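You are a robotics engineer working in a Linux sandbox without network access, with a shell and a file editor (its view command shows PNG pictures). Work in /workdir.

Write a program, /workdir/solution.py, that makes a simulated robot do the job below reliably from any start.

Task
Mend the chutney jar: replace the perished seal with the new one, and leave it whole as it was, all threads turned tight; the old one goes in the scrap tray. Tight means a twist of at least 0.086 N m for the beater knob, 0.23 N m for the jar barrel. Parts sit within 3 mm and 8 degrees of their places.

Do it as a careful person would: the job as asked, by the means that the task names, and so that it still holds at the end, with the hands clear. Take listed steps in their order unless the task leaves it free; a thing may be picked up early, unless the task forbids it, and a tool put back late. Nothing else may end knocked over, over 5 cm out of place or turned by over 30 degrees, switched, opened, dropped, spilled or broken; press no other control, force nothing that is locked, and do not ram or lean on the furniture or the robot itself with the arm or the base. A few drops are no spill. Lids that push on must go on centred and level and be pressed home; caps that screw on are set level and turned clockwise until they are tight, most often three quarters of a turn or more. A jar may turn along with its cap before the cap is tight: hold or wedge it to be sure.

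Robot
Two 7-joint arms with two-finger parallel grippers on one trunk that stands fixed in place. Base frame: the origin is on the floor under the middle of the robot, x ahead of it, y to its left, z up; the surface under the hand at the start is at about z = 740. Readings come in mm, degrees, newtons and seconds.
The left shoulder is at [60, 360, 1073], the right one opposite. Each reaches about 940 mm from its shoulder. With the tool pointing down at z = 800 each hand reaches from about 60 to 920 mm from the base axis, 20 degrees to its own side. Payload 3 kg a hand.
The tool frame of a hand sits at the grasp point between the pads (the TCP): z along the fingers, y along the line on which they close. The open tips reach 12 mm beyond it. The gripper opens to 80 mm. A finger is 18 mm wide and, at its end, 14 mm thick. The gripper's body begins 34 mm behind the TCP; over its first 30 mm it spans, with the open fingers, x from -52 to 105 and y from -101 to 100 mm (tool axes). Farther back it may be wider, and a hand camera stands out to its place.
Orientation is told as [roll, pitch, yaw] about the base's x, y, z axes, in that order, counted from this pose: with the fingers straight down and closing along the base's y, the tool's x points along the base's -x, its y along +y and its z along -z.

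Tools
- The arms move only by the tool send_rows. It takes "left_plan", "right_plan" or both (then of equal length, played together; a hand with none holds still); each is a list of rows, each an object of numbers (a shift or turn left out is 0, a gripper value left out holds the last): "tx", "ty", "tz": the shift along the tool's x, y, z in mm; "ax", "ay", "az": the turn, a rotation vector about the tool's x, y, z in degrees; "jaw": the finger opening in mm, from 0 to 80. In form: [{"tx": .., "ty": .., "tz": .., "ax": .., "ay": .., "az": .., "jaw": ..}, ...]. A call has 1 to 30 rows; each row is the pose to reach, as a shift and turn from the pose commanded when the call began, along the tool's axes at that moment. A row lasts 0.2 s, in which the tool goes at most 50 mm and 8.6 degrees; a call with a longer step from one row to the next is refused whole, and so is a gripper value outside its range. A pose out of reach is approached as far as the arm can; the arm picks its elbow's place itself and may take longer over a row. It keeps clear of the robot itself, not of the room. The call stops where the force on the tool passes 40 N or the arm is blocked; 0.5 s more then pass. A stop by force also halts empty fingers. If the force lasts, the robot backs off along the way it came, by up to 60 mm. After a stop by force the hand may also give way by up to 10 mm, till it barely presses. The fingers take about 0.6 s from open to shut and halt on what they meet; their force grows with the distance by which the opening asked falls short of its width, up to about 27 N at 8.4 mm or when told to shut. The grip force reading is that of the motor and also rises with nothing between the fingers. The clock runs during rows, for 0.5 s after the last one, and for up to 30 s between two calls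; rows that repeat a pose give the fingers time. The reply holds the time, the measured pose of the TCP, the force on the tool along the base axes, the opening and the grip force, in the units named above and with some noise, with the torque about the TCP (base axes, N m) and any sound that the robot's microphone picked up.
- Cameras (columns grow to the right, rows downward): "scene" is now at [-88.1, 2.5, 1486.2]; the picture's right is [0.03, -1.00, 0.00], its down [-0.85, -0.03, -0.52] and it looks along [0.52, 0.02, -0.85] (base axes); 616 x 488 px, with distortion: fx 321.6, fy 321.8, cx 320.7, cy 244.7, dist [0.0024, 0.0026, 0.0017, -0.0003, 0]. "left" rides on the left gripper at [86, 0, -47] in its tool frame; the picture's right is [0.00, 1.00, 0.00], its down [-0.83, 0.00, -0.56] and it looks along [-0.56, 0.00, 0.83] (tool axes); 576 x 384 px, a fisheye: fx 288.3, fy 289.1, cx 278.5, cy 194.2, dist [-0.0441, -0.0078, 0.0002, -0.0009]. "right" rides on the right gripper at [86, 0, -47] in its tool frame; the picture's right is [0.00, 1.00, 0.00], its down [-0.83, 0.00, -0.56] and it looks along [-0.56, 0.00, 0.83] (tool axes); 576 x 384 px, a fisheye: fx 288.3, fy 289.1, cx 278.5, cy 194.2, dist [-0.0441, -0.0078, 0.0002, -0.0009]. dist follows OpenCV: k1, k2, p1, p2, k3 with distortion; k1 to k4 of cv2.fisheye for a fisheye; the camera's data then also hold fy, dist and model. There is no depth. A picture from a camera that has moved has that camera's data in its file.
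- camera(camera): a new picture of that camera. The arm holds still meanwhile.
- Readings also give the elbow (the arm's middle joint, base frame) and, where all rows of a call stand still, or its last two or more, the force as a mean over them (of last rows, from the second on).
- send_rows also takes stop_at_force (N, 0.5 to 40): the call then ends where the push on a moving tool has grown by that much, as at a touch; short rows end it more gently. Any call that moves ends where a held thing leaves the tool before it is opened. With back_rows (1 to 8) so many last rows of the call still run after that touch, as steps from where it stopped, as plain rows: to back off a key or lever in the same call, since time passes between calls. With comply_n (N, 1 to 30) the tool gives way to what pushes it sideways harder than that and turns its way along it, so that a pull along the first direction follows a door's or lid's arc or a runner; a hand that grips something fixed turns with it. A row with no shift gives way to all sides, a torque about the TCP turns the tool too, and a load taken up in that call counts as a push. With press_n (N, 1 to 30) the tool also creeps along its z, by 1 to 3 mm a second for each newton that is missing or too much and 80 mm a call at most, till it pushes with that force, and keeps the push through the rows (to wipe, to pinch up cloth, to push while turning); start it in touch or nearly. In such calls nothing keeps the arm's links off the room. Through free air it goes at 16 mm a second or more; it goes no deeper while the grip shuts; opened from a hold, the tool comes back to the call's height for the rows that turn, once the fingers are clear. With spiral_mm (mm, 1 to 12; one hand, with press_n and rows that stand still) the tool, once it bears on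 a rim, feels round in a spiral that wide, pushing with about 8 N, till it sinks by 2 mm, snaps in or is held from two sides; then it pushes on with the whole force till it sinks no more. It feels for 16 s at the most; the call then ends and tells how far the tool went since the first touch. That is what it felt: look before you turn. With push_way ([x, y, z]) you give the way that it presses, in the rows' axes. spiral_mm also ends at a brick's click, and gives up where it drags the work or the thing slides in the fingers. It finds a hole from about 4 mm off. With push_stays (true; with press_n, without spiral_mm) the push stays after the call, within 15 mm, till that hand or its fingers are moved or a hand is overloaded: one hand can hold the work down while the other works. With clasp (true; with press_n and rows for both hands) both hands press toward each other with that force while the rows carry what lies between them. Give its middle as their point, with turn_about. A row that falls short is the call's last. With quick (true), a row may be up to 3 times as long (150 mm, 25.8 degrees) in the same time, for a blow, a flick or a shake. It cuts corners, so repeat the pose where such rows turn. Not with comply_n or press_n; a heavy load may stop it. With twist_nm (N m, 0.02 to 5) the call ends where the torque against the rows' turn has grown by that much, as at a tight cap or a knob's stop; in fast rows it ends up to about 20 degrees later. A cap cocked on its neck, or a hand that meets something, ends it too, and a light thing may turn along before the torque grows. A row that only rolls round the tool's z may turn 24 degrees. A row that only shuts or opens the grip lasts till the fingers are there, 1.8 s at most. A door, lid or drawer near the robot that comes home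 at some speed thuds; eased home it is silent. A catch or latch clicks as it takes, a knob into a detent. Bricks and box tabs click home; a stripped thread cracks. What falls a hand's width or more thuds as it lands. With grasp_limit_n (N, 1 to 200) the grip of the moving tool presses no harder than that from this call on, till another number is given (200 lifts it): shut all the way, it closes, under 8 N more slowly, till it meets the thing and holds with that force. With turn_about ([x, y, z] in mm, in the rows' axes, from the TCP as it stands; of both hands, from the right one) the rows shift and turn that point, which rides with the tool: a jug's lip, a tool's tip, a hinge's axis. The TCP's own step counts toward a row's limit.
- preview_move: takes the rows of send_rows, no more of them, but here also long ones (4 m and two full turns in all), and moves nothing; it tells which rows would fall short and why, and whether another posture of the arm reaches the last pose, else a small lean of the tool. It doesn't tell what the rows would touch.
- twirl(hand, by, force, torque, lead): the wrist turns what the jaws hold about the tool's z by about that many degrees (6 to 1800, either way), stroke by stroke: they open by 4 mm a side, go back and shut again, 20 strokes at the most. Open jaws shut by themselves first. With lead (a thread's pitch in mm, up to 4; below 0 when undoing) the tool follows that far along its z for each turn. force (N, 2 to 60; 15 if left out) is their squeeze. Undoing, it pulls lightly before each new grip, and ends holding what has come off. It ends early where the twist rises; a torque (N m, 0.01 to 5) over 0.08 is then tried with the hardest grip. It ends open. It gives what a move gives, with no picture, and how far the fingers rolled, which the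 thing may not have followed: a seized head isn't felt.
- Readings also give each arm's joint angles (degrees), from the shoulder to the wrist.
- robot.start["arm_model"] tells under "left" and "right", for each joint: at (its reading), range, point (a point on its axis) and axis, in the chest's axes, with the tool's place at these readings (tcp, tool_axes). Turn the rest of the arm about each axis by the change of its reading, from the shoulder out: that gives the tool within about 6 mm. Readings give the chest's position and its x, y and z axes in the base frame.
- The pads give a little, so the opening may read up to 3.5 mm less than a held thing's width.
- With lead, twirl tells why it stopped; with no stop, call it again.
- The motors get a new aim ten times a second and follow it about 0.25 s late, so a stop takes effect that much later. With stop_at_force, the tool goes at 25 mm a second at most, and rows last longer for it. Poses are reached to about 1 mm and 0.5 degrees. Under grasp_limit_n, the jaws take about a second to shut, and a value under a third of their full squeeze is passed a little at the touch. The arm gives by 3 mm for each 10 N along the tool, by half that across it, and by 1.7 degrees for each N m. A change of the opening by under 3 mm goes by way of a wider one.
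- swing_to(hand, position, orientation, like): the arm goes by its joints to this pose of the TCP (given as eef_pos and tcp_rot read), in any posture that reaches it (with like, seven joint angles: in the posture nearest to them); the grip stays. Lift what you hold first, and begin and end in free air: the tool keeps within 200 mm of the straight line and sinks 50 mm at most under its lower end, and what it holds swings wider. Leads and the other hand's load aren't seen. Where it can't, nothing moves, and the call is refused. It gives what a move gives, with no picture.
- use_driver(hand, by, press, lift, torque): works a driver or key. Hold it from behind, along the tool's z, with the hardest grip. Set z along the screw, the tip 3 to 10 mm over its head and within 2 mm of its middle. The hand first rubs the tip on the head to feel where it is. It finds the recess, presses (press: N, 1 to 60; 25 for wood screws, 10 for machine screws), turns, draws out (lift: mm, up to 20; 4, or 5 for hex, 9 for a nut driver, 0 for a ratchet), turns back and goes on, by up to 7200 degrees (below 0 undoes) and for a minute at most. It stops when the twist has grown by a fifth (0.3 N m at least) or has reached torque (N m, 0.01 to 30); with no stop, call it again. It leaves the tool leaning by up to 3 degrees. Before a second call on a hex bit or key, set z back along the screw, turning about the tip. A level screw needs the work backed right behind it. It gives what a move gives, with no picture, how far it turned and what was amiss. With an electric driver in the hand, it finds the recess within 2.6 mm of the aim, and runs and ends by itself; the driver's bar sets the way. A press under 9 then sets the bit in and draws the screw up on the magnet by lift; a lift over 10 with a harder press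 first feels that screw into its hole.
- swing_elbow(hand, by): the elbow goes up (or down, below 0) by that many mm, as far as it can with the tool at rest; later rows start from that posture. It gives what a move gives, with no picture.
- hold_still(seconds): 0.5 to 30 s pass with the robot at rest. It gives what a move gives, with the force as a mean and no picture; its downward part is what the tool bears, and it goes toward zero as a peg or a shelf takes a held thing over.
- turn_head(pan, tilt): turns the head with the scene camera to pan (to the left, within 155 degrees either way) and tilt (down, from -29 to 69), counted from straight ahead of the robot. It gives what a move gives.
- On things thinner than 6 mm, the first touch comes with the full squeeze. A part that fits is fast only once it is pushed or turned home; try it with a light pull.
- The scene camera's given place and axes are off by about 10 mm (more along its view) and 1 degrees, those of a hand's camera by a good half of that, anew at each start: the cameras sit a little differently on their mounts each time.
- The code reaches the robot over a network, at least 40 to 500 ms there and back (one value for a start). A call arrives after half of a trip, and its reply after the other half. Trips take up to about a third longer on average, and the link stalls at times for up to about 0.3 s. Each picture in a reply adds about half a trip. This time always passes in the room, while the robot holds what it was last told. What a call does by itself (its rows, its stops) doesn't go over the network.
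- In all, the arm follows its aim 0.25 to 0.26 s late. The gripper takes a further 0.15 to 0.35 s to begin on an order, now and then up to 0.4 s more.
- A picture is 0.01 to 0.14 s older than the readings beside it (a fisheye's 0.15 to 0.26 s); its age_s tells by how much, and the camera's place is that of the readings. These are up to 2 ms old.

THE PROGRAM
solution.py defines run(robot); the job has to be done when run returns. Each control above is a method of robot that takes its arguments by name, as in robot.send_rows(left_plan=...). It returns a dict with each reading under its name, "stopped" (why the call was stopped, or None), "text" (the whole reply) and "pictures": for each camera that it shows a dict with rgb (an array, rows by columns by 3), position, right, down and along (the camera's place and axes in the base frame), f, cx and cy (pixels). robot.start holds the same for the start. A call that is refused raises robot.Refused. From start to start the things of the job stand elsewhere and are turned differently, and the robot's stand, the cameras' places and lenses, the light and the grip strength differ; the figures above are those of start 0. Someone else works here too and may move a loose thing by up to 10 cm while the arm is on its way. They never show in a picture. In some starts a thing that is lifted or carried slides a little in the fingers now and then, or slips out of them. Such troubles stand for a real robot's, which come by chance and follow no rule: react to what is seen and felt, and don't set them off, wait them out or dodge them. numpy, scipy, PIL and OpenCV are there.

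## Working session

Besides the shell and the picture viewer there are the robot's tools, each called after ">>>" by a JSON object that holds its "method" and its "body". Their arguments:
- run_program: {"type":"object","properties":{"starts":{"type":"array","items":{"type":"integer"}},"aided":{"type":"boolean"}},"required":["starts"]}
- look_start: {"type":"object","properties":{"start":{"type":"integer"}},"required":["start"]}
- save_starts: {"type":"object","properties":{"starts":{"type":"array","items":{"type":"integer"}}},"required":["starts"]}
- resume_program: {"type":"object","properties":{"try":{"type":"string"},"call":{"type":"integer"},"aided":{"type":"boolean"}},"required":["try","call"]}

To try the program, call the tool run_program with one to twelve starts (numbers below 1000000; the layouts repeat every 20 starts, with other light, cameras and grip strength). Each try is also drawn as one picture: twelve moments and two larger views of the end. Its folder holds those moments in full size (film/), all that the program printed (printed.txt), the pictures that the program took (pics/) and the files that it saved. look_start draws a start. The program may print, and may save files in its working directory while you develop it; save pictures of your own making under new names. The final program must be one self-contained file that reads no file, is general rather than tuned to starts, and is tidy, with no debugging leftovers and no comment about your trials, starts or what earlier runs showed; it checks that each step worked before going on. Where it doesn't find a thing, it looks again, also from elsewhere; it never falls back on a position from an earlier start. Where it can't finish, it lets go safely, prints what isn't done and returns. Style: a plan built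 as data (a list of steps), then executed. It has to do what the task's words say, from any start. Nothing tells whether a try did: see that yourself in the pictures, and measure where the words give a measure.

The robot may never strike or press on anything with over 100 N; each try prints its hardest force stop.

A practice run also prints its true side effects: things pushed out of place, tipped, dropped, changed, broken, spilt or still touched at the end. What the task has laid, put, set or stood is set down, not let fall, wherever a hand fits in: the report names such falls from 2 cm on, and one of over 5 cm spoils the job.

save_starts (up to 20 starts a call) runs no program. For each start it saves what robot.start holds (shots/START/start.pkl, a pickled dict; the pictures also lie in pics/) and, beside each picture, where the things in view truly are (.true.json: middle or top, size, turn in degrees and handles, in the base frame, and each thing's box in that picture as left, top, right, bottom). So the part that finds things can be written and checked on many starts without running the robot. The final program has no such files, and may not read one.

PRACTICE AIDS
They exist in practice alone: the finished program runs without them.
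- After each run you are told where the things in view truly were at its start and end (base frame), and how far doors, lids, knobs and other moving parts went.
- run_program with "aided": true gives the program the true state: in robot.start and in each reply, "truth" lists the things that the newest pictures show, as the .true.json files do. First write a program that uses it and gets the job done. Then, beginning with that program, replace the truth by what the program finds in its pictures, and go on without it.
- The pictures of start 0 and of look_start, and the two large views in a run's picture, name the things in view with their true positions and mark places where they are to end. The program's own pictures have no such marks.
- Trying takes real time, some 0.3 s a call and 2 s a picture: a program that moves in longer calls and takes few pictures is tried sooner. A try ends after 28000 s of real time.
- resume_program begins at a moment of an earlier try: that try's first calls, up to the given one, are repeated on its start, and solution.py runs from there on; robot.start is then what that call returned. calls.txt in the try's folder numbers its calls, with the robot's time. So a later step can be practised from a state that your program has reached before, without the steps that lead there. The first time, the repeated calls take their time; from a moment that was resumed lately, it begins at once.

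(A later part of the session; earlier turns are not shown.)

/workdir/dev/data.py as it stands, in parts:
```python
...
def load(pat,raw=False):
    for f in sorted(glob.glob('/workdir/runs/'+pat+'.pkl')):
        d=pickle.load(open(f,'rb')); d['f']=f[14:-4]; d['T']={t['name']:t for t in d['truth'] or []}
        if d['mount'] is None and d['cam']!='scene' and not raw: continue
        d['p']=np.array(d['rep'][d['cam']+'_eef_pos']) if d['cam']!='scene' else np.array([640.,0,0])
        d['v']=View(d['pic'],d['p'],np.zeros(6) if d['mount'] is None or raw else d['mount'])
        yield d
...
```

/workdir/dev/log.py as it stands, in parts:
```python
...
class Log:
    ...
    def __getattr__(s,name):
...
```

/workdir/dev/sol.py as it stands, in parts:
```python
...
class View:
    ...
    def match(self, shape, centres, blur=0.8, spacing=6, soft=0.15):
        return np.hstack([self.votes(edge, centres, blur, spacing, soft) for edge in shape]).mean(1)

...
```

```bash
cd /workdir && grep -o "wire beater\[[^ ]*" runs/024_start42/log.txt | uniq; grep -h "held thing left" runs/0[01]*/log.txt runs/02*/log.txt 2>/dev/null | cut -c1-200 | head; cat > dev/slips.py <<'EOF'
# harness only: lets go of the carried part at random moments
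import numpy as np
def install(robot, brief, P=0.35, seed=0, only=None, most=99):
    rng=np.random.default_rng(int(abs(robot.start['right_eef_pos'][0])*10+abs(robot.start['left_ft_force'][0])*1e5)+seed)
    orig=robot.__getattr__('send_rows'); st=dict(part=None,rows=0,when=None,n=0,again=None)
    def send_rows(**k):
        hand='left' if 'left_plan' in k else 'right'; arm=getattr(robot.job,hand); rows=k[hand+'_plan']
        if not any(a.holds for a in robot.job.arms): st['part']=None
        if arm.holds is None: return orig(**k)
        if st['part'] is not arm.holds:
            ok=rng.random()<P and (only is None or arm.holds.name in only) and st['n']<most and st['again'] is not arm.holds
            st.update(part=arm.holds,rows=0,when=rng.integers(2,38) if ok else None,again=None)
        if st['when'] is not None and st['rows']+len(rows)>st['when']:
            i=st['when']-st['rows']; name=arm.holds.name; w=arm.width+4.5
            rows=[dict(r) for r in (rows+[rows[-1]]*3)[:min(30,i+4)]]
            for r in rows[i:]: r['jaw']=min(80,w)
            k=dict(k); k[hand+'_plan']=rows
            orig(**k); orig(**{hand+'_plan':[{}]*2}); rep=dict(orig(**{hand+'_plan':[{'jaw':0}]}))
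            st.update(when=None,n=st['n']+1,again=arm.holds)
            robot.tag='slip'; robot.camera(camera=hand)
            t=[t for n,t in robot.truth.items() if name.split()[-1]==n.split()[-1] and name.split()[0] in n]
            robot.say('   INJECT',name,'from',np.round(rep[hand+'_eef_pos']),'jar',np.round(robot.job.jar),'->',[(x['centre'],x['tilt']) for x in t])
            rep['stopped']=f'stopped in row {len(rows)}: the held thing left the tool'
            return rep
        st['rows']+=len(rows)
        return orig(**k)
    robot.send_rows=send_rows
EOF
cat > dev/opts.py <<'EOF'
import slips
slips.install(robot,brief,P=0.4)
EOF
cat tmp/end.py; python3 - <<'EOF'
import pickle,glob
d=pickle.load(open(sorted(glob.glob('/workdir/runs/024_start42/*beater*.pkl'))[0],'rb'))
for t in d['truth']: print(t)
EOF
```

```text
wire beater[762,-70,815]y-34t0
wire beater[761,-70,815]y-36t0
wire beater[600,83,746]y-45t0
wire beater[558,36,746]y-123t0
wire beater[762,-71,815]y142t0
wire beater[762,-71,815]y135t0
wire beater[762,-70,815]y134t0
wire beater[762,-71,815]y135t0
189  r {stop_: 5} t 344.4 p [447.2,225.9,764.6] r [0.1,0.2,-0.2] F [1.3,0.4,-0.1] Tz -0.03 w 0.0 31.5 e [268,-142,1197] STOP row 20 the held thing left the tool j [41,54,18,86,-21,43,68]
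371  r  t 631.5 p [615.7,64.7,861.3] r [-0.1,-0.1,2.5] F [1.0,0.4,-0.3] Tz 0.01 w 0.4 21.1 e [282,-209,1261] heard=thud STOP row 3 the held thing left the tool j [32,41,6,91,-5,49,38]
import re,glob,sys,numpy as np
WANT={'new seal':792,'nylon washer':800,'hrust washer':806,'wire beater':815,'beater knob':826,'jar barrel':822,'tney jar lid':879}
for d in sorted(sum((glob.glob('/workdir/runs/'+p+'_*') for p in sys.argv[1:]),[])):
    L=[l for l in open(d+'/log.txt') if 'TRUTH' in l]
    T={m[1].strip():(np.array(list(map(float,m[2].split(',')))),float(m[4])) for m in re.finditer(r'([a-z ]+)\[([-\d.,]+)\]y([-\d.]+)t([-\d.]+)',L[-1].replace('TRUTH',''))}
    print(d[14:],[f"{k[-6:]}:{T[k][0][2]-z:.0f},t{T[k][1]:.0f}" for k,z in WANT.items() if k in T and (T[k][0][2]!=z or T[k][1]>0)])
{'name': 'jar holder', 'centre': [762.0, -70.0, 754.0], 'size': [128.0, 128.0, 28.0], 'yaw': -35.0, 'tilt': 0, 'foot_top_z': [740.0, 768.0]}
{'name': 'jar foot', 'centre': [759.0, -76.0, 790.0], 'size': [84.0, 80.0, 73.0], 'yaw': -34.0, 'tilt': 0, 'foot_top_z': [754.0, 827.0]}
{'name': 'new seal', 'centre': [762.0, -72.0, 792.0], 'size': [19.0, 20.0, 9.0], 'yaw': -91.0, 'tilt': 0, 'foot_top_z': [788.0, 797.0]}
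{'name': 'thrust washer', 'centre': [762.0, -72.0, 806.0], 'size': [23.0, 24.0, 6.0], 'yaw': -17.0, 'tilt': 0, 'foot_top_z': [803.0, 809.0]}
{'name': 'wire beater', 'centre': [600.0, 83.0, 746.0], 'size': [52.0, 52.0, 12.0], 'yaw': -45.0, 'tilt': 0, 'foot_top_z': [740.0, 752.0]}
{'name': 'beater knob', 'centre': [592.0, -1.0, 749.0], 'size': [23.0, 23.0, 18.0], 'yaw': 109.0, 'tilt': 0, 'foot_top_z': [740.0, 758.0]}
{'name': 'jar barrel', 'centre': [563.0, -356.0, 784.0], 'size': [68.0, 69.0, 88.0], 'yaw': 159.0, 'tilt': 0, 'foot_top_z': [740.0, 828.0]}
{'name': 'chutney jar lid', 'centre': [592.0, -124.0, 759.0], 'size': [70.0, 70.0, 39.0], 'yaw': -151.0, 'tilt': 0, 'foot_top_z': [740.0, 779.0]}
{'name': 'perished seal', 'centre': [713.0, -293.0, 748.0], 'size': [19.0, 20.0, 9.0], 'yaw': -39.0, 'tilt': 0, 'foot_top_z': [744.0, 753.0]}
{'name': 'scrap', 'top': [719.0, -288.0, 744.0], 'size': [104.0, 84.0], 'yaw': -85.0}
{'name': 'spares board', 'centre': [726.0, 235.0, 751.0], 'size': [90.0, 90.0, 22.0], 'yaw': -87.0, 'tilt': 0, 'foot_top_z': [740.0, 762.0]}
{'name': 'chutney jar leaflet', 'centre': [989.0, 145.0, 873.0], 'size': [420.0, 193.0, 265.0], 'yaw': -90.0, 'tilt': 0, 'foot_top_z': [740.0, 1005.0]}
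{'name': 'scrap tray', 'centre': [719.0, -288.0, 751.0], 'size': [110.0, 90.0, 22.0], 'yaw': -85.0, 'tilt': 0, 'foot_top_z': [740.0, 762.0]}
```

>>> {"method": "run_program", "body": {"starts": [0,1,2,3,4,5,6,7,8,9,10,11], "aided": true}}

```text
start 0: the program ran to its end; ended at 1277 s after 904 calls; force stops 0; side effects: cj worn was dropped, not set down; picture: runs/025_start0/film.png
truly, at the start (base frame, mm): jar holder middle [465.0, -62.0, 754.0], turned -64.0 degrees; jar foot middle [460.0, -64.0, 790.0], turned -64.0 degrees; new seal middle [555.0, 230.0, 760.0], turned -116.0 degrees; jar barrel middle [465.0, -62.0, 822.0], turned -64.0 degrees; chutney jar lid middle [465.0, -62.0, 879.0], turned -64.0 degrees; scrap top [646.0, -69.0, 744.0], turned -49.0 degrees; chutney jar leaflet middle [834.0, 221.0, 873.0], turned -91.0 degrees; spares board middle [555.0, 230.0, 751.0], turned -116.0 degrees; scrap tray middle [646.0, -69.0, 751.0], turned -49.0 degrees
truly, at the end (base frame, mm): jar holder middle [465.0, -62.0, 754.0], turned -64.0 degrees; jar foot middle [460.0, -64.0, 790.0], turned -65.0 degrees; nylon washer middle [465.0, -63.0, 800.0], turned -62.0 degrees; thrust washer middle [464.0, -62.0, 806.0], turned -71.0 degrees; wire beater middle [464.0, -62.0, 815.0], turned -71.0 degrees; beater knob middle [464.0, -62.0, 826.0], turned 28.0 degrees; jar barrel middle [565.0, -190.0, 774.0], turned 36.0 degrees; chutney jar lid middle [472.0, 105.0, 759.0], turned -174.0 degrees; perished seal middle [644.0, -70.0, 748.0], turned -60.0 degrees; scrap top [646.0, -70.0, 744.0], turned -49.0 degrees
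the lid slipped out of the right hand|the knob slipped out of the right hand|the thrust washer slipped out of the right hand|the nylon washer slipped out of the right hand|the perished seal slipped out of the right hand|the nylon washer slipped out of the right hand|the beater slipped out of the right hand|tw0.14|the barrel slipped out of the right hand|the barrel does not stay put|the barrel does not stay put|the barrel does not stay put|the barrel does not stay put|the barrel does not stay put|the barrel does not stay put|Not done: screw on the barrel, press on the lid, clear off ; real min 24

start 1: the program ran to its end; ended at 663 s after 434 calls; force stops 0; side effects: none; picture: runs/025_start1/film.png
truly, at the start (base frame, mm): jar holder middle [600.0, 134.0, 754.0], turned -50.0 degrees; jar foot middle [596.0, 131.0, 790.0], turned -50.0 degrees; new seal middle [540.0, 417.0, 760.0], turned -92.0 degrees; jar barrel middle [600.0, 134.0, 822.0], turned -50.0 degrees; chutney jar lid middle [600.0, 134.0, 879.0], turned -50.0 degrees; scrap top [579.0, -172.0, 744.0], turned -126.0 degrees; spares board middle [540.0, 417.0, 751.0], turned -92.0 degrees; scrap tray middle [579.0, -172.0, 751.0], turned -126.0 degrees
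truly, at the end (base frame, mm): jar holder middle [600.0, 134.0, 754.0], turned -50.0 degrees; jar foot middle [596.0, 130.0, 790.0], turned -50.0 degrees; new seal middle [588.0, 202.0, 750.0], turned -168.0 degrees; nylon washer middle [475.0, -112.0, 743.0], turned -52.0 degrees; thrust washer middle [465.0, 211.0, 743.0], turned -52.0 degrees; wire beater middle [488.0, 44.0, 746.0], turned -45.0 degrees; beater knob middle [468.0, 136.0, 749.0], turned 69.0 degrees; jar barrel middle [788.0, -164.0, 784.0], turned 120.0 degrees; chutney jar lid middle [664.0, -8.0, 759.0], turned -145.0 degrees; perished seal middle [580.0, -172.0, 748.0], turned -51.0 degrees; scrap top [579.0, -171.0, 744.0], turned -126.0 degrees; spares board middle [540.0, 416.0, 751.0], turned -92.0 degrees; scrap tray middle [579.0, -171.0, 751.0], turned -126.0 degrees
the thrust washer slipped out of the right hand|the nylon washer slipped out of the right hand|the left hand did not get through: stopped in row 8: the held thing le|the new seal slipped out of the left hand|the new seal is nowhere to be seen|the new seal is nowhere to be seen|the new seal is nowhere to be seen|the new seal is nowhere to be seen|the new seal is nowhere to be seen|Not done: slide on the new seal, slide on the nylon washer, slide on t ; real min 13

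start 2: the program ran to its end; ended at 244 s after 210 calls; force stops 0; side effects: none; picture: runs/025_start2/film.png
truly, at the start (base frame, mm): jar holder middle [762.0, -71.0, 754.0], turned -35.0 degrees; jar foot middle [759.0, -74.0, 790.0], turned -35.0 degrees; new seal middle [726.0, 234.0, 760.0], turned -87.0 degrees; jar barrel middle [762.0, -71.0, 822.0], turned -35.0 degrees; chutney jar lid middle [762.0, -71.0, 879.0], turned -35.0 degrees; scrap top [719.0, -288.0, 744.0], turned -85.0 degrees; spares board middle [726.0, 234.0, 751.0], turned -87.0 degrees; scrap tray middle [719.0, -288.0, 751.0], turned -85.0 degrees; chutney jar leaflet middle [989.0, 145.0, 873.0], turned -90.0 degrees
truly, at the end (base frame, mm): jar holder middle [762.0, -71.0, 754.0], turned -35.0 degrees; jar foot middle [760.0, -74.0, 790.0], turned -34.0 degrees; new seal middle [726.0, 234.0, 760.0], turned -87.0 degrees; jar barrel middle [763.0, -70.0, 822.0], turned -34.0 degrees; chutney jar lid middle [763.0, -70.0, 883.0], turned 173.0 degrees; scrap top [719.0, -288.0, 744.0], turned -85.0 degrees
the lid slipped out of the right hand|the lid is nowhere to be seen|the lid is nowhere to be seen|the lid is nowhere to be seen|the lid is nowhere to be seen|the lid is nowhere to be seen|the lid is nowhere to be seen|Not done: pull off the lid, unscrew the barrel, unscrew the knob, lift ; real min 5

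start 3: the program ran to its end; ended at 908 s after 524 calls; force stops 0; side effects: cj worn was dropped, not set down; picture: runs/025_start3/film.png
truly, at the start (base frame, mm): jar holder middle [650.0, -94.0, 754.0], turned -128.0 degrees; jar foot middle [646.0, -91.0, 790.0], turned -128.0 degrees; new seal middle [666.0, 204.0, 760.0], turned -108.0 degrees; jar barrel middle [650.0, -94.0, 822.0], turned -128.0 degrees; chutney jar lid middle [650.0, -94.0, 879.0], turned -128.0 degrees; scrap top [678.0, -320.0, 744.0], turned -79.0 degrees; scrap tray middle [678.0, -320.0, 751.0], turned -79.0 degrees; spares board middle [666.0, 204.0, 751.0], turned -108.0 degrees
truly, at the end (base frame, mm): jar holder middle [650.0, -94.0, 754.0], turned -128.0 degrees; jar foot middle [646.0, -93.0, 790.0], turned -128.0 degrees; new seal middle [666.0, 204.0, 760.0], turned -108.0 degrees; nylon washer middle [673.0, 72.0, 743.0], turned -127.0 degrees; thrust washer middle [601.0, -220.0, 743.0], turned -97.0 degrees; wire beater middle [508.0, -116.0, 746.0], turned -135.0 degrees; beater knob middle [520.0, -28.0, 749.0], turned 14.0 degrees; jar barrel middle [539.0, -408.0, 784.0], turned 64.0 degrees; chutney jar lid middle [568.0, 60.0, 759.0], turned 122.0 degrees; scrap top [677.0, -320.0, 744.0], turned -79.0 degrees; scrap tray middle [677.0, -320.0, 751.0], turned -79.0 degrees
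the knob slipped out of the right hand|the perished seal slipped out of the right hand|the perished seal slipped out of the right hand|the perished seal slipped out of the right hand|the perished seal does not stay put|the perished seal does not stay put|the perished seal does not stay put|the perished seal does not stay put|Not done: scrap the perished seal, slide on the new seal, slide on the ; real min 16

start 4: the program ran to its end; ended at 426 s after 216 calls; force stops 0; side effects: none; picture: runs/025_start4/film.png
truly, at the start (base frame, mm): jar holder middle [726.0, -49.0, 754.0], turned -56.0 degrees; jar foot middle [722.0, -51.0, 790.0], turned -56.0 degrees; new seal middle [711.0, 297.0, 760.0], turned -91.0 degrees; jar barrel middle [726.0, -49.0, 822.0], turned -56.0 degrees; chutney jar lid middle [726.0, -49.0, 879.0], turned -56.0 degrees; scrap top [721.0, -269.0, 744.0], turned -118.0 degrees; spares board middle [711.0, 297.0, 751.0], turned -91.0 degrees; scrap tray middle [721.0, -269.0, 751.0], turned -118.0 degrees
truly, at the end (base frame, mm): jar holder middle [726.0, -49.0, 754.0], turned -56.0 degrees; jar foot middle [561.0, 215.0, 776.0], turned 70.0 degrees; new seal middle [711.0, 297.0, 760.0], turned -91.0 degrees; nylon washer middle [557.0, 216.0, 786.0], turned 70.0 degrees; thrust washer middle [557.0, 216.0, 792.0], turned 70.0 degrees; wire beater middle [557.0, 216.0, 801.0], turned 70.0 degrees; beater knob middle [557.0, 216.0, 818.0], turned -126.0 degrees; jar barrel middle [567.0, -217.0, 784.0], turned 135.0 degrees; chutney jar lid middle [642.0, 56.0, 759.0], turned -163.0 degrees; perished seal middle [557.0, 216.0, 778.0], turned 70.0 degrees; scrap top [721.0, -269.0, 744.0], turned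 -118.0 degrees
the barrel slipped out of the right hand|the knob slipped out of the right hand|the right hand did not get through: stopped in row 10 (right hand): th|the right hand did not get through: stopped in row 10 (right hand): th|the right hand did not get through: stopped in row 10 (right hand): th|the right hand did not get through: stopped in row 10 (right hand): th|the right hand did not get through: stopped in row 10 (right hand): th|there is no room for the knob|Not done: unscrew the knob, lift off the beater, lift off the thrust w ; real min 11

start 5: the program ran to its end; ended at 814 s after 545 calls; force stops 0; side effects: none; picture: runs/025_start5/film.png
truly, at the start (base frame, mm): jar holder middle [641.0, -42.0, 754.0], turned -89.0 degrees; jar foot middle [636.0, -42.0, 790.0], turned -89.0 degrees; new seal middle [638.0, 229.0, 760.0], turned -114.0 degrees; jar barrel middle [641.0, -42.0, 822.0], turned -89.0 degrees; chutney jar lid middle [641.0, -42.0, 879.0], turned -89.0 degrees; scrap top [648.0, -307.0, 744.0], turned -87.0 degrees; chutney jar leaflet middle [840.0, 234.0, 873.0], turned -85.0 degrees; spares board middle [638.0, 229.0, 751.0], turned -114.0 degrees; scrap tray middle [648.0, -307.0, 751.0], turned -87.0 degrees
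truly, at the end (base frame, mm): jar holder middle [641.0, -42.0, 754.0], turned -89.0 degrees; jar foot middle [637.0, -42.0, 790.0], turned -89.0 degrees; new seal middle [638.0, 229.0, 760.0], turned -114.0 degrees; jar barrel middle [641.0, -42.0, 822.0], turned -89.0 degrees; chutney jar lid middle [570.0, 90.0, 760.0], turned -173.0 degrees; scrap top [648.0, -307.0, 744.0], turned -87.0 degrees; scrap tray middle [648.0, -307.0, 751.0], turned -87.0 degrees
the lid slipped out of the right hand|the lid does not stay put|the lid does not stay put|the lid does not stay put|the lid does not stay put|the lid does not stay put|the lid does not stay put|Not done: pull off the lid, unscrew the barrel, unscrew the knob, lift ; real min 14

start 6: the program ran to its end; ended at 1089 s after 815 calls; force stops 0; side effects: cj nut on the floor; picture: runs/025_start6/film.png
truly, at the start (base frame, mm): jar holder middle [645.0, -47.0, 754.0], turned -149.0 degrees; jar foot middle [642.0, -42.0, 790.0], turned -149.0 degrees; new seal middle [710.0, 250.0, 760.0], turned -80.0 degrees; jar barrel middle [645.0, -47.0, 822.0], turned -149.0 degrees; chutney jar lid middle [645.0, -47.0, 879.0], turned -149.0 degrees; scrap top [753.0, -302.0, 744.0], turned -84.0 degrees; spares board middle [710.0, 250.0, 751.0], turned -80.0 degrees; scrap tray middle [753.0, -302.0, 751.0], turned -84.0 degrees
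truly, at the end (base frame, mm): jar holder middle [645.0, -47.0, 754.0], turned -148.0 degrees; jar foot middle [643.0, -44.0, 790.0], turned -148.0 degrees; new seal middle [710.0, 250.0, 760.0], turned -80.0 degrees; nylon washer middle [645.0, -48.0, 800.0], turned -147.0 degrees; thrust washer middle [645.0, -48.0, 806.0], turned -147.0 degrees; wire beater middle [645.0, -48.0, 815.0], turned -147.0 degrees; jar barrel middle [585.0, -352.0, 784.0], turned 38.0 degrees; chutney jar lid middle [593.0, 100.0, 759.0], turned 128.0 degrees; scrap top [753.0, -302.0, 744.0], turned -84.0 degrees
the knob slipped out of the right hand|the knob is nowhere to be seen|the knob does not stay put|the knob does not stay put|the knob does not stay put|the knob is nowhere to be seen|the knob is nowhere to be seen|Not done: unscrew the knob, lift off the beater, lift off the thrust w ; real min 19

start 7: the program ran to its end; ended at 499 s after 289 calls; force stops 0; side effects: none; picture: runs/025_start7/film.png
truly, at the start (base frame, mm): jar holder middle [701.0, 121.0, 754.0], turned -123.0 degrees; jar foot middle [697.0, 124.0, 790.0], turned -123.0 degrees; new seal middle [716.0, 377.0, 760.0], turned -82.0 degrees; jar barrel middle [701.0, 121.0, 822.0], turned -123.0 degrees; chutney jar lid middle [701.0, 121.0, 879.0], turned -123.0 degrees; scrap top [677.0, -134.0, 744.0], turned -71.0 degrees; scrap tray middle [677.0, -134.0, 751.0], turned -71.0 degrees; spares board middle [716.0, 377.0, 751.0], turned -82.0 degrees
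truly, at the end (base frame, mm): jar holder middle [701.0, 121.0, 754.0], turned -123.0 degrees; jar foot middle [696.0, 123.0, 790.0], turned -122.0 degrees; new seal middle [716.0, 377.0, 760.0], turned -82.0 degrees; nylon washer middle [697.0, 188.0, 752.0], turned -134.0 degrees; thrust washer middle [652.0, -11.0, 743.0], turned -98.0 degrees; wire beater middle [535.0, 144.0, 746.0], turned -135.0 degrees; beater knob middle [572.0, -10.0, 749.0], turned 160.0 degrees; jar barrel middle [616.0, 552.0, 784.0], turned -144.0 degrees; chutney jar lid middle [581.0, 244.0, 759.0], turned -12.0 degrees; perished seal middle [700.0, 121.0, 792.0], turned -122.0 degrees; scrap top [677.0, -134.0, 744.0], turned -71.0 degrees
the barrel slipped out of the left hand|the thrust washer slipped out of the left hand|the nylon washer slipped out of the left hand|the fingers missed the nylon washer|the fingers missed the nylon washer|the fingers missed the nylon washer|the fingers missed the nylon washer|the fingers missed the nylon washer|the fingers missed the nylon washer|Not done: lift off the nylon washer, scrap the perished seal, slide on ; real min 11

start 8: the program ran to its end; ended at 267 s after 125 calls; force stops 0; side effects: none; picture: runs/025_start8/film.png
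truly, at the start (base frame, mm): jar holder middle [550.0, 73.0, 754.0], turned -109.0 degrees; jar foot middle [545.0, 74.0, 790.0], turned -109.0 degrees; new seal middle [570.0, 257.0, 760.0], turned -104.0 degrees; jar barrel middle [550.0, 73.0, 822.0], turned -109.0 degrees; chutney jar lid middle [550.0, 73.0, 879.0], turned -109.0 degrees; scrap top [608.0, -317.0, 744.0], turned -72.0 degrees; spares board middle [570.0, 257.0, 751.0], turned -104.0 degrees; scrap tray middle [608.0, -317.0, 751.0], turned -72.0 degrees; chutney jar leaflet middle [779.0, 261.0, 873.0], turned -81.0 degrees
truly, at the end (base frame, mm): jar holder middle [550.0, 73.0, 754.0], turned -109.0 degrees; jar foot middle [477.0, -397.0, 776.0], turned 71.0 degrees; new seal middle [570.0, 257.0, 760.0], turned -104.0 degrees; wire beater middle [473.0, -395.0, 801.0], turned 71.0 degrees; beater knob middle [473.0, -395.0, 812.0], turned 71.0 degrees; jar barrel middle [473.0, -395.0, 814.0], turned -81.0 degrees; chutney jar lid middle [464.0, -93.0, 759.0], turned 133.0 degrees; scrap top [608.0, -317.0, 744.0], turned -72.0 degrees; scrap tray middle [608.0, -317.0, 751.0], turned -72.0 degrees
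the barrel slipped out of the right hand|the right hand did not get through: stopped in row 18 (right hand): th|the right hand did not get through: stopped in row 18 (right hand): th|the right hand did not get through: stopped in row 18 (right hand): th|the right hand did not get through: stopped in row 18 (right hand): th|the right hand did not get through: stopped in row 18 (right hand): th|the right hand did not get through: stopped in row 18 (right hand): th|Not done: unscrew the barrel, unscrew the knob, lift off the beater, l ; real min 6

start 9: the program ran to its end; ended at 650 s after 421 calls; force stops 0; side effects: none; picture: runs/025_start9/film.png
truly, at the start (base frame, mm): jar holder middle [607.0, 30.0, 754.0], turned -135.0 degrees; jar foot middle [604.0, 33.0, 790.0], turned -135.0 degrees; new seal middle [627.0, 307.0, 760.0], turned -83.0 degrees; jar barrel middle [607.0, 30.0, 822.0], turned -135.0 degrees; chutney jar lid middle [607.0, 30.0, 879.0], turned -135.0 degrees; scrap top [639.0, -260.0, 744.0], turned -65.0 degrees; spares board middle [627.0, 307.0, 751.0], turned -83.0 degrees; scrap tray middle [639.0, -260.0, 751.0], turned -65.0 degrees; chutney jar leaflet middle [868.0, 276.0, 873.0], turned -74.0 degrees
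truly, at the end (base frame, mm): jar holder middle [607.0, 30.0, 754.0], turned -135.0 degrees; jar foot middle [604.0, 33.0, 790.0], turned -134.0 degrees; new seal middle [627.0, 307.0, 760.0], turned -83.0 degrees; nylon washer middle [607.0, 30.0, 800.0], turned -134.0 degrees; thrust washer middle [607.0, 30.0, 806.0], turned -134.0 degrees; wire beater middle [607.0, 30.0, 815.0], turned -133.0 degrees; beater knob middle [762.0, -297.0, 751.0], turned -152.0 degrees; jar barrel middle [810.0, -219.0, 784.0], turned 43.0 degrees; chutney jar lid middle [513.0, 152.0, 759.0], turned 108.0 degrees; scrap top [639.0, -260.0, 744.0], turned -65.0 degrees; scrap tray middle [639.0, -260.0, 751.0], turned -65.0 degrees
the knob slipped out of the right hand|the knob is nowhere to be seen|the knob is nowhere to be seen|the knob is nowhere to be seen|the knob is nowhere to be seen|the knob is nowhere to be seen|the knob is nowhere to be seen|Not done: unscrew the knob, lift off the beater, lift off the thrust w ; real min 13

start 10: the program ran to its end; ended at 998 s after 660 calls; force stops 0; side effects: none; picture: runs/025_start10/film.png
truly, at the start (base frame, mm): jar holder middle [612.0, 9.0, 754.0], turned -116.0 degrees; jar foot middle [608.0, 11.0, 790.0], turned -116.0 degrees; new seal middle [634.0, 332.0, 760.0], turned -87.0 degrees; jar barrel middle [612.0, 9.0, 822.0], turned -116.0 degrees; chutney jar lid middle [612.0, 9.0, 879.0], turned -116.0 degrees; scrap top [697.0, -212.0, 744.0], turned -111.0 degrees; spares board middle [634.0, 332.0, 751.0], turned -87.0 degrees; scrap tray middle [697.0, -212.0, 751.0], turned -111.0 degrees
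truly, at the end (base frame, mm): jar holder middle [612.0, 9.0, 754.0], turned -115.0 degrees; jar foot middle [607.0, 11.0, 790.0], turned -117.0 degrees; new seal middle [611.0, 9.0, 792.0], turned 47.0 degrees; nylon washer middle [611.0, 9.0, 800.0], turned -119.0 degrees; thrust washer middle [611.0, 9.0, 806.0], turned -119.0 degrees; wire beater middle [612.0, 9.0, 815.0], turned -119.0 degrees; beater knob middle [612.0, 9.0, 826.0], turned 24.0 degrees; jar barrel middle [612.0, 9.0, 822.0], turned -114.0 degrees; chutney jar lid middle [612.0, 9.0, 879.0], turned 130.0 degrees; perished seal middle [700.0, -212.0, 748.0], turned -114.0 degrees; scrap top [697.0, -214.0, 744.0], turned -111.0 degrees; scrap tray middle [697.0, -214.0, 751.0], turned -111.0 degrees
the beater slipped out of the right hand|the nylon washer slipped out of the right hand|the new seal slipped out of the left hand|the new seal slipped out of the left hand|the nylon washer slipped out of the right hand|the beater slipped out of the right hand|tw0.14|tw0.39|The jar is mended. ; real min 21

start 11: the program ran to its end; ended at 1063 s after 737 calls; force stops 0; side effects: cj worn was dropped, not set down; picture: runs/025_start11/film.png
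truly, at the start (base frame, mm): jar holder middle [662.0, -18.0, 754.0], turned -122.0 degrees; jar foot middle [658.0, -16.0, 790.0], turned -122.0 degrees; new seal middle [691.0, 230.0, 760.0], turned -74.0 degrees; jar barrel middle [662.0, -18.0, 822.0], turned -122.0 degrees; chutney jar lid middle [662.0, -18.0, 879.0], turned -122.0 degrees; scrap top [668.0, -289.0, 744.0], turned -87.0 degrees; spares board middle [691.0, 230.0, 751.0], turned -74.0 degrees; scrap tray middle [668.0, -289.0, 751.0], turned -87.0 degrees; chutney jar leaflet middle [926.0, 181.0, 873.0], turned -84.0 degrees
truly, at the end (base frame, mm): jar holder middle [662.0, -18.0, 754.0], turned -122.0 degrees; jar foot middle [658.0, -17.0, 790.0], turned -122.0 degrees; new seal middle [662.0, -19.0, 792.0], turned -96.0 degrees; nylon washer middle [1057.0, -299.0, 753.0], turned -30.0 degrees; thrust washer middle [591.0, -189.0, 743.0], turned -123.0 degrees; wire beater middle [520.0, -71.0, 746.0], turned -135.0 degrees; beater knob middle [545.0, -155.0, 749.0], turned 11.0 degrees; jar barrel middle [531.0, -377.0, 784.0], turned 64.0 degrees; chutney jar lid middle [548.0, 108.0, 759.0], turned 122.0 degrees; perished seal middle [667.0, -290.0, 748.0], turned -84.0 degrees; scrap top [671.0, -290.0, 744.0], turned -87.0 degrees; scrap tray middle [671.0, -290.0, 751.0], turned -87.0 degrees
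the right hand|the perished seal slipped out of the right hand|the perished seal slipped out of the right hand|the perished seal slipped out of the right hand|the perished seal slipped out of the right hand|the new seal slipped out of the left hand|the nylon washer slipped out of the right hand|the nylon washer is nowhere to be seen|the nylon washer is nowhere to be seen|the nylon washer is nowhere to be seen|the nylon washer is nowhere to be seen|the nylon washer is nowhere to be seen|the nylon washer is nowhere to be seen|Not done: slide on the nylon washer, slide on the thrust washer, slide ; real min 18
```

```bash
cd /workdir && cat > tmp/inj.py <<'EOF'
import re,glob,sys,numpy as np
for d in sorted(sum((glob.glob('/workdir/runs/'+p+'_*') for p in sys.argv[1:]),[])):
    for l in open(d+'/log.txt'):
        if 'INJECT' in l:
            m=re.match(r'\s*INJECT (.*) from \[(.*?)\] jar \[(.*?)\] -> (.*)',l)
            f=np.array(m[2].split(),float); j=np.array(m[3].split(),float); t=eval(m[4])
            s=''
            if t: c=np.array(t[0][0]); s=f'moved {np.linalg.norm(c[:2]-f[:2]):4.0f} z {c[2]:.0f} tilt {t[0][1]} fromjar {np.linalg.norm(c[:2]-j):.0f}'
            print(d[23:].ljust(3),m[1][:8].ljust(8),f'z {f[2]:.0f} r {np.linalg.norm(f[:2]-j):3.0f} ->',s)
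EOF
python3 tmp/inj.py 025 | sort -k2,2
```

```text
0   barrel   z 920 r  24 -> moved  138 z 774 tilt 90 fromjar 162
4   barrel   z 920 r 326 -> moved   74 z 784 tilt 0 fromjar 252
7   barrel   z 843 r 411 -> moved    1 z 784 tilt 0 fromjar 412
8   barrel   z 918 r   1 -> moved    1 z 828 tilt 0 fromjar 1
0   beater   z 837 r   1 -> moved    1 z 815 tilt 0 fromjar 2
0   knob     z 866 r 185 -> moved   46 z 749 tilt 0 fromjar 139
3   knob     z 799 r 164 -> moved    2 z 749 tilt 0 fromjar 166
4   knob     z 866 r   1 -> moved    0 z 832 tilt 0 fromjar 1
6   knob     z 866 r   0 -> moved  924 z 11 tilt 86 fromjar 924
9   knob     z 865 r  89 -> moved  273 z 751 tilt 86 fromjar 361
0   lid      z 794 r 164 -> moved    1 z 759 tilt 0 fromjar 165
2   lid      z 922 r  90 -> moved   87 z 884 tilt 16 fromjar 3
5   lid      z 922 r 157 -> moved   34 z 760 tilt 132 fromjar 151
1   new seal z 843 r   2 -> moved    0 z 827 tilt 37 fromjar 2
0   nylon wa z 792 r 236 -> moved    0 z 743 tilt 0 fromjar 236
0   nylon wa z 860 r 264 -> moved    1 z 743 tilt 0 fromjar 265
1   nylon wa z 860 r   0 -> moved    0 z 800 tilt 0 fromjar 0
7   nylon wa z 861 r  89 -> moved   23 z 752 tilt 53 fromjar 66
0   perished z 855 r 181 -> moved    0 z 748 tilt 0 fromjar 181
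3   perished z 844 r   0 -> moved    0 z 792 tilt 0 fromjar 0
3   perished z 860 r 233 -> moved   65 z 744 tilt 0 fromjar 217
3   perished z 875 r 233 -> moved    1 z 748 tilt 0 fromjar 234
0   thrust w z 817 r 134 -> moved    1 z 743 tilt 0 fromjar 134
1   thrust w z 765 r 142 -> moved    1 z 743 tilt 0 fromjar 142
7   thrust w z 760 r 174 -> moved    1 z 743 tilt 0 fromjar 175
10  barrel   z 822 r 181 -> moved    1 z 784 tilt 0 fromjar 180
10  beater   z 764 r 258 -> moved    1 z 746 tilt 0 fromjar 257
10  beater   z 865 r   2 -> moved    2 z 815 tilt 0 fromjar 0
10  knob     z 842 r   1 -> moved    1 z 832 tilt 0 fromjar 0
10  new seal z 843 r   0 -> moved    0 z 792 tilt 0 fromjar 0
10  new seal z 860 r 149 -> moved   25 z 744 tilt 180 fromjar 164
11  new seal z 862 r 139 -> moved   67 z 754 tilt 0 fromjar 206
10  nylon wa z 859 r 323 -> moved    0 z 743 tilt 0 fromjar 323
10  nylon wa z 860 r 253 -> moved   64 z 743 tilt 0 fromjar 189
11  nylon wa z 858 r   2 -> moved  484 z 753 tilt 90 fromjar 484
11  perished z 793 r 270 -> moved    2 z 748 tilt 0 fromjar 272
11  perished z 859 r 173 -> moved    4 z 744 tilt 0 fromjar 170
11  perished z 861 r 192 -> moved    4 z 744 tilt 180 fromjar 188
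11  perished z 874 r 281 -> moved    1 z 748 tilt 0 fromjar 281
11  thrust w z 841 r 148 -> moved    1 z 743 tilt 0 fromjar 148
```

```bash
cd /workdir && n=$(grep -n INJECT runs/025_start1/log.txt | tail -1 | cut -d: -f1); ./lg 025 1 $((n-6)),$((n+32)) 150; echo; n=$(grep -n INJECT runs/025_start3/log.txt | tail -1 | cut -d: -f1); ./lg 025 3 $n,$((n+40)) 110 | grep -v "^[0-9]*  r"
```

```text
   FOUND jar [600.05 132.85 778.4 ]
306  l {stop_: 4} [597.7,132.4,855.3] r [0.0,0.0,-0.3] F [0.5,0.6,-0.4] w 18.8 28.5
307  l {stop_: 3} [598.5,132.1,842.7] r [0.1,0.0,-0.3] F [0.1,-0.9,-1.5] w 23.6 0.0
308  l  [598.5,132.2,842.9] r [0.0,0.0,-0.2] F [-0.3,-0.1,-0.1] w 23.6 0.1
309  l  [598.5,132.3,842.9] r [0.1,0.0,-0.2] F [0.1,0.6,0.2] w 17.9 29.7
310 camera left slip
   INJECT new seal from [598. 132. 843.] jar [600. 133.] -> [([598.0, 132.0, 827.0], 37)]
>>>   the left hand did not get through: stopped in row 8: the held thing left the tool
311  r  [420.3,-329.8,1080.4] r [0.0,0.0,0.0] F [0.4,-0.5,-0.3] w 43.6 0.0
312  l  [599.4,132.2,859.6] r [0.0,0.0,-0.2] F [-0.5,0.0,-0.2] w 17.9 29.3
   SPOT new seal [572. 260. 740.]
313  l  [572.3,259.4,859.1] r [0.0,-0.2,-59.7] F [-0.1,-1.3,0.6] w 17.9 29.1
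314  l {stop_: 5} [572.7,260.6,835.7] r [0.0,-0.2,-60.1] F [-0.1,-0.2,0.1] w 0.2 19.8 STOP row 7 the held thing left the tool
>>>   the new seal slipped out of the left hand
315  r  [420.3,-329.8,1080.3] r [0.0,0.0,0.0] F [-0.3,0.6,0.2] w 43.6 0.1
316  l  [572.6,260.7,835.7] r [0.0,-0.2,-60.0] F [-0.3,-0.4,0.3] w 43.9 0.0
317  l  [571.9,261.0,858.7] r [0.0,-0.2,-60.0] F [0.5,-0.1,-0.5] w 43.9 0.2
318  l  [573.1,260.2,859.3] r [0.1,-0.1,-90.1] F [-0.5,0.5,0.3] w 43.9 0.0
319  l  [572.2,262.2,805.1] r [0.1,-0.1,-89.8] F [-0.1,-0.6,0.1] w 43.9 0.1
320 camera left new
   search 8 [572.6 260.7 740. ] 0.0
   search 110 [588.3  194.14 740.  ] 0.51
   search 60 [539.89 416.74 756.  ] 0.0
   search 65 [600.05 132.85 754.  ] 0.0
   search 35 [600.05 132.85 787.  ] 0.0
321  l  [571.8,261.8,890.6] r [0.1,-0.1,-89.8] F [-1.4,0.4,-0.4] w 43.9 0.0
322  l  [572.9,260.7,890.7] r [-0.1,-0.2,0.0] F [1.3,-0.2,0.7] w 79.8 0.0
323 camera left new
   search 130 [572.6 260.7 740. ] 0.0
   search 60 [539.89 416.74 756.  ] 0.0
   search 65 [600.05 132.85 754.  ] 0.0
   search 35 [600.05 132.85 787.  ] 0.0
324  l  [572.9,260.7,890.6] r [-0.1,-0.2,-0.1] F [0.0,0.1,-0.2] w 79.8 0.0
325  l  [572.3,261.5,890.5] r [0.0,0.0,-89.9] F [0.7,0.5,-0.2] w 79.8 0.0
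326 camera left new
   search 130 [587.31 199.93 740.  ] 0.39
   search 60 [539.89 416.74 756.  ] 0.0

   INJECT perished seal from [ 678. -327.  860.] jar [650. -96.] -> [([735.0, -296.0, 744.0], 0)]
>>>   the perished seal slipped out of the right hand
316  l  [379.7,559.8,1080.3] r [0.0,0.2,-0.1] F [0.1,-0.1,0.6] w 80.2 0.0
319 camera right perished
   search 8 [ 677.9 -327.2  740. ] 0.0
   search 110 [ 734.77 -296.04  740.  ] 0.76
   search 60 [ 675.98 -302.59  744.  ] 0.44
324 camera right perished
   search 8 [ 734.39 -296.29  740.  ] 0.5
   search 110 [ 734.4  -296.29  740.  ] 0.5
   search 60 [ 706.47 -264.14  744.  ] 0.39
327 camera right perished
   search 130 [ 734.87 -296.08  740.  ] 0.7
   search 60 [ 674.21 -307.39  744.  ] 0.45
330 camera right perished
   search 8 [ 734.52 -296.36  740.  ] 0.51
   search 110 [ 734.52 -296.35  740.  ] 0.51
   search 60 [ 706.55 -264.45  744.  ] 0.42
333 camera right perished
   search 130 [ 734.78 -296.27  740.  ] 0.69
   search 60 [ 674.22 -307.61  744.  ] 0.45
336 camera right perished
   search 8 [ 734.69 -296.13  740.  ] 0.51
   search 110 [ 734.69 -296.13  740.  ] 0.51
   search 60 [ 705.82 -263.59  744.  ] 0.41
```

```bash
cd /workdir && cat tmp/v1.py; python3 - <<'EOF'
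import pickle,glob,cv2,numpy as np
ims=[]
for s,pat in ((1,'new'),(7,'nylon'),(3,'perished'),(2,'slip'),(5,'lid'),(9,'slip')):
    fs=sorted(glob.glob(f'/workdir/runs/025_start{s}/*_{pat}*.pkl'))
    last=sorted(glob.glob(f'/workdir/runs/025_start{s}/*_slip.pkl'))[-1]
    fs=[f for f in fs if f>=last]
    f=fs[min(1,len(fs)-1)]
    d=pickle.load(open(f,'rb')); im=d['pic']['rgb'].copy(); cv2.putText(im,f[14:],(5,20),0,0.5,(255,255,0),1); ims.append(im)
cv2.imwrite('tmp/m.png',np.vstack([np.hstack(ims[:3]),np.hstack(ims[3:])])[...,::-1])
EOF
```

```text
import sys,pickle,glob,cv2,numpy as np
out,cols,scale=sys.argv[1],int(sys.argv[2]),float(sys.argv[3])
crop=None; fs=[]
for a in sys.argv[4:]:
    if a.startswith('crop='): crop=list(map(int,a[5:].split(',')))
    else: fs+=sorted(glob.glob('/workdir/runs/'+a+'.pkl'))
ims=[]
for f in fs:
    im=pickle.load(open(f,'rb'))['pic']['rgb'][...,::-1]
    if crop: im=im[crop[1]:crop[3],crop[0]:crop[2]]
    im=cv2.resize(np.ascontiguousarray(im),None,fx=scale,fy=scale,interpolation=cv2.INTER_AREA if scale<1 else cv2.INTER_CUBIC)
    cv2.putText(im,f[18:-4].replace('start',''),(2,12),0,0.42,(0,255,255),1); ims.append(im)
h=max(i.shape[0] for i in ims); w=max(i.shape[1] for i in ims)
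M=np.zeros((h*((len(ims)+cols-1)//cols),w*cols,3),np.uint8)
for k,i in enumerate(ims): M[k//cols*h:k//cols*h+i.shape[0],k%cols*w:k%cols*w+i.shape[1]]=i
cv2.imwrite(out,M); print(M.shape,len(ims))
```

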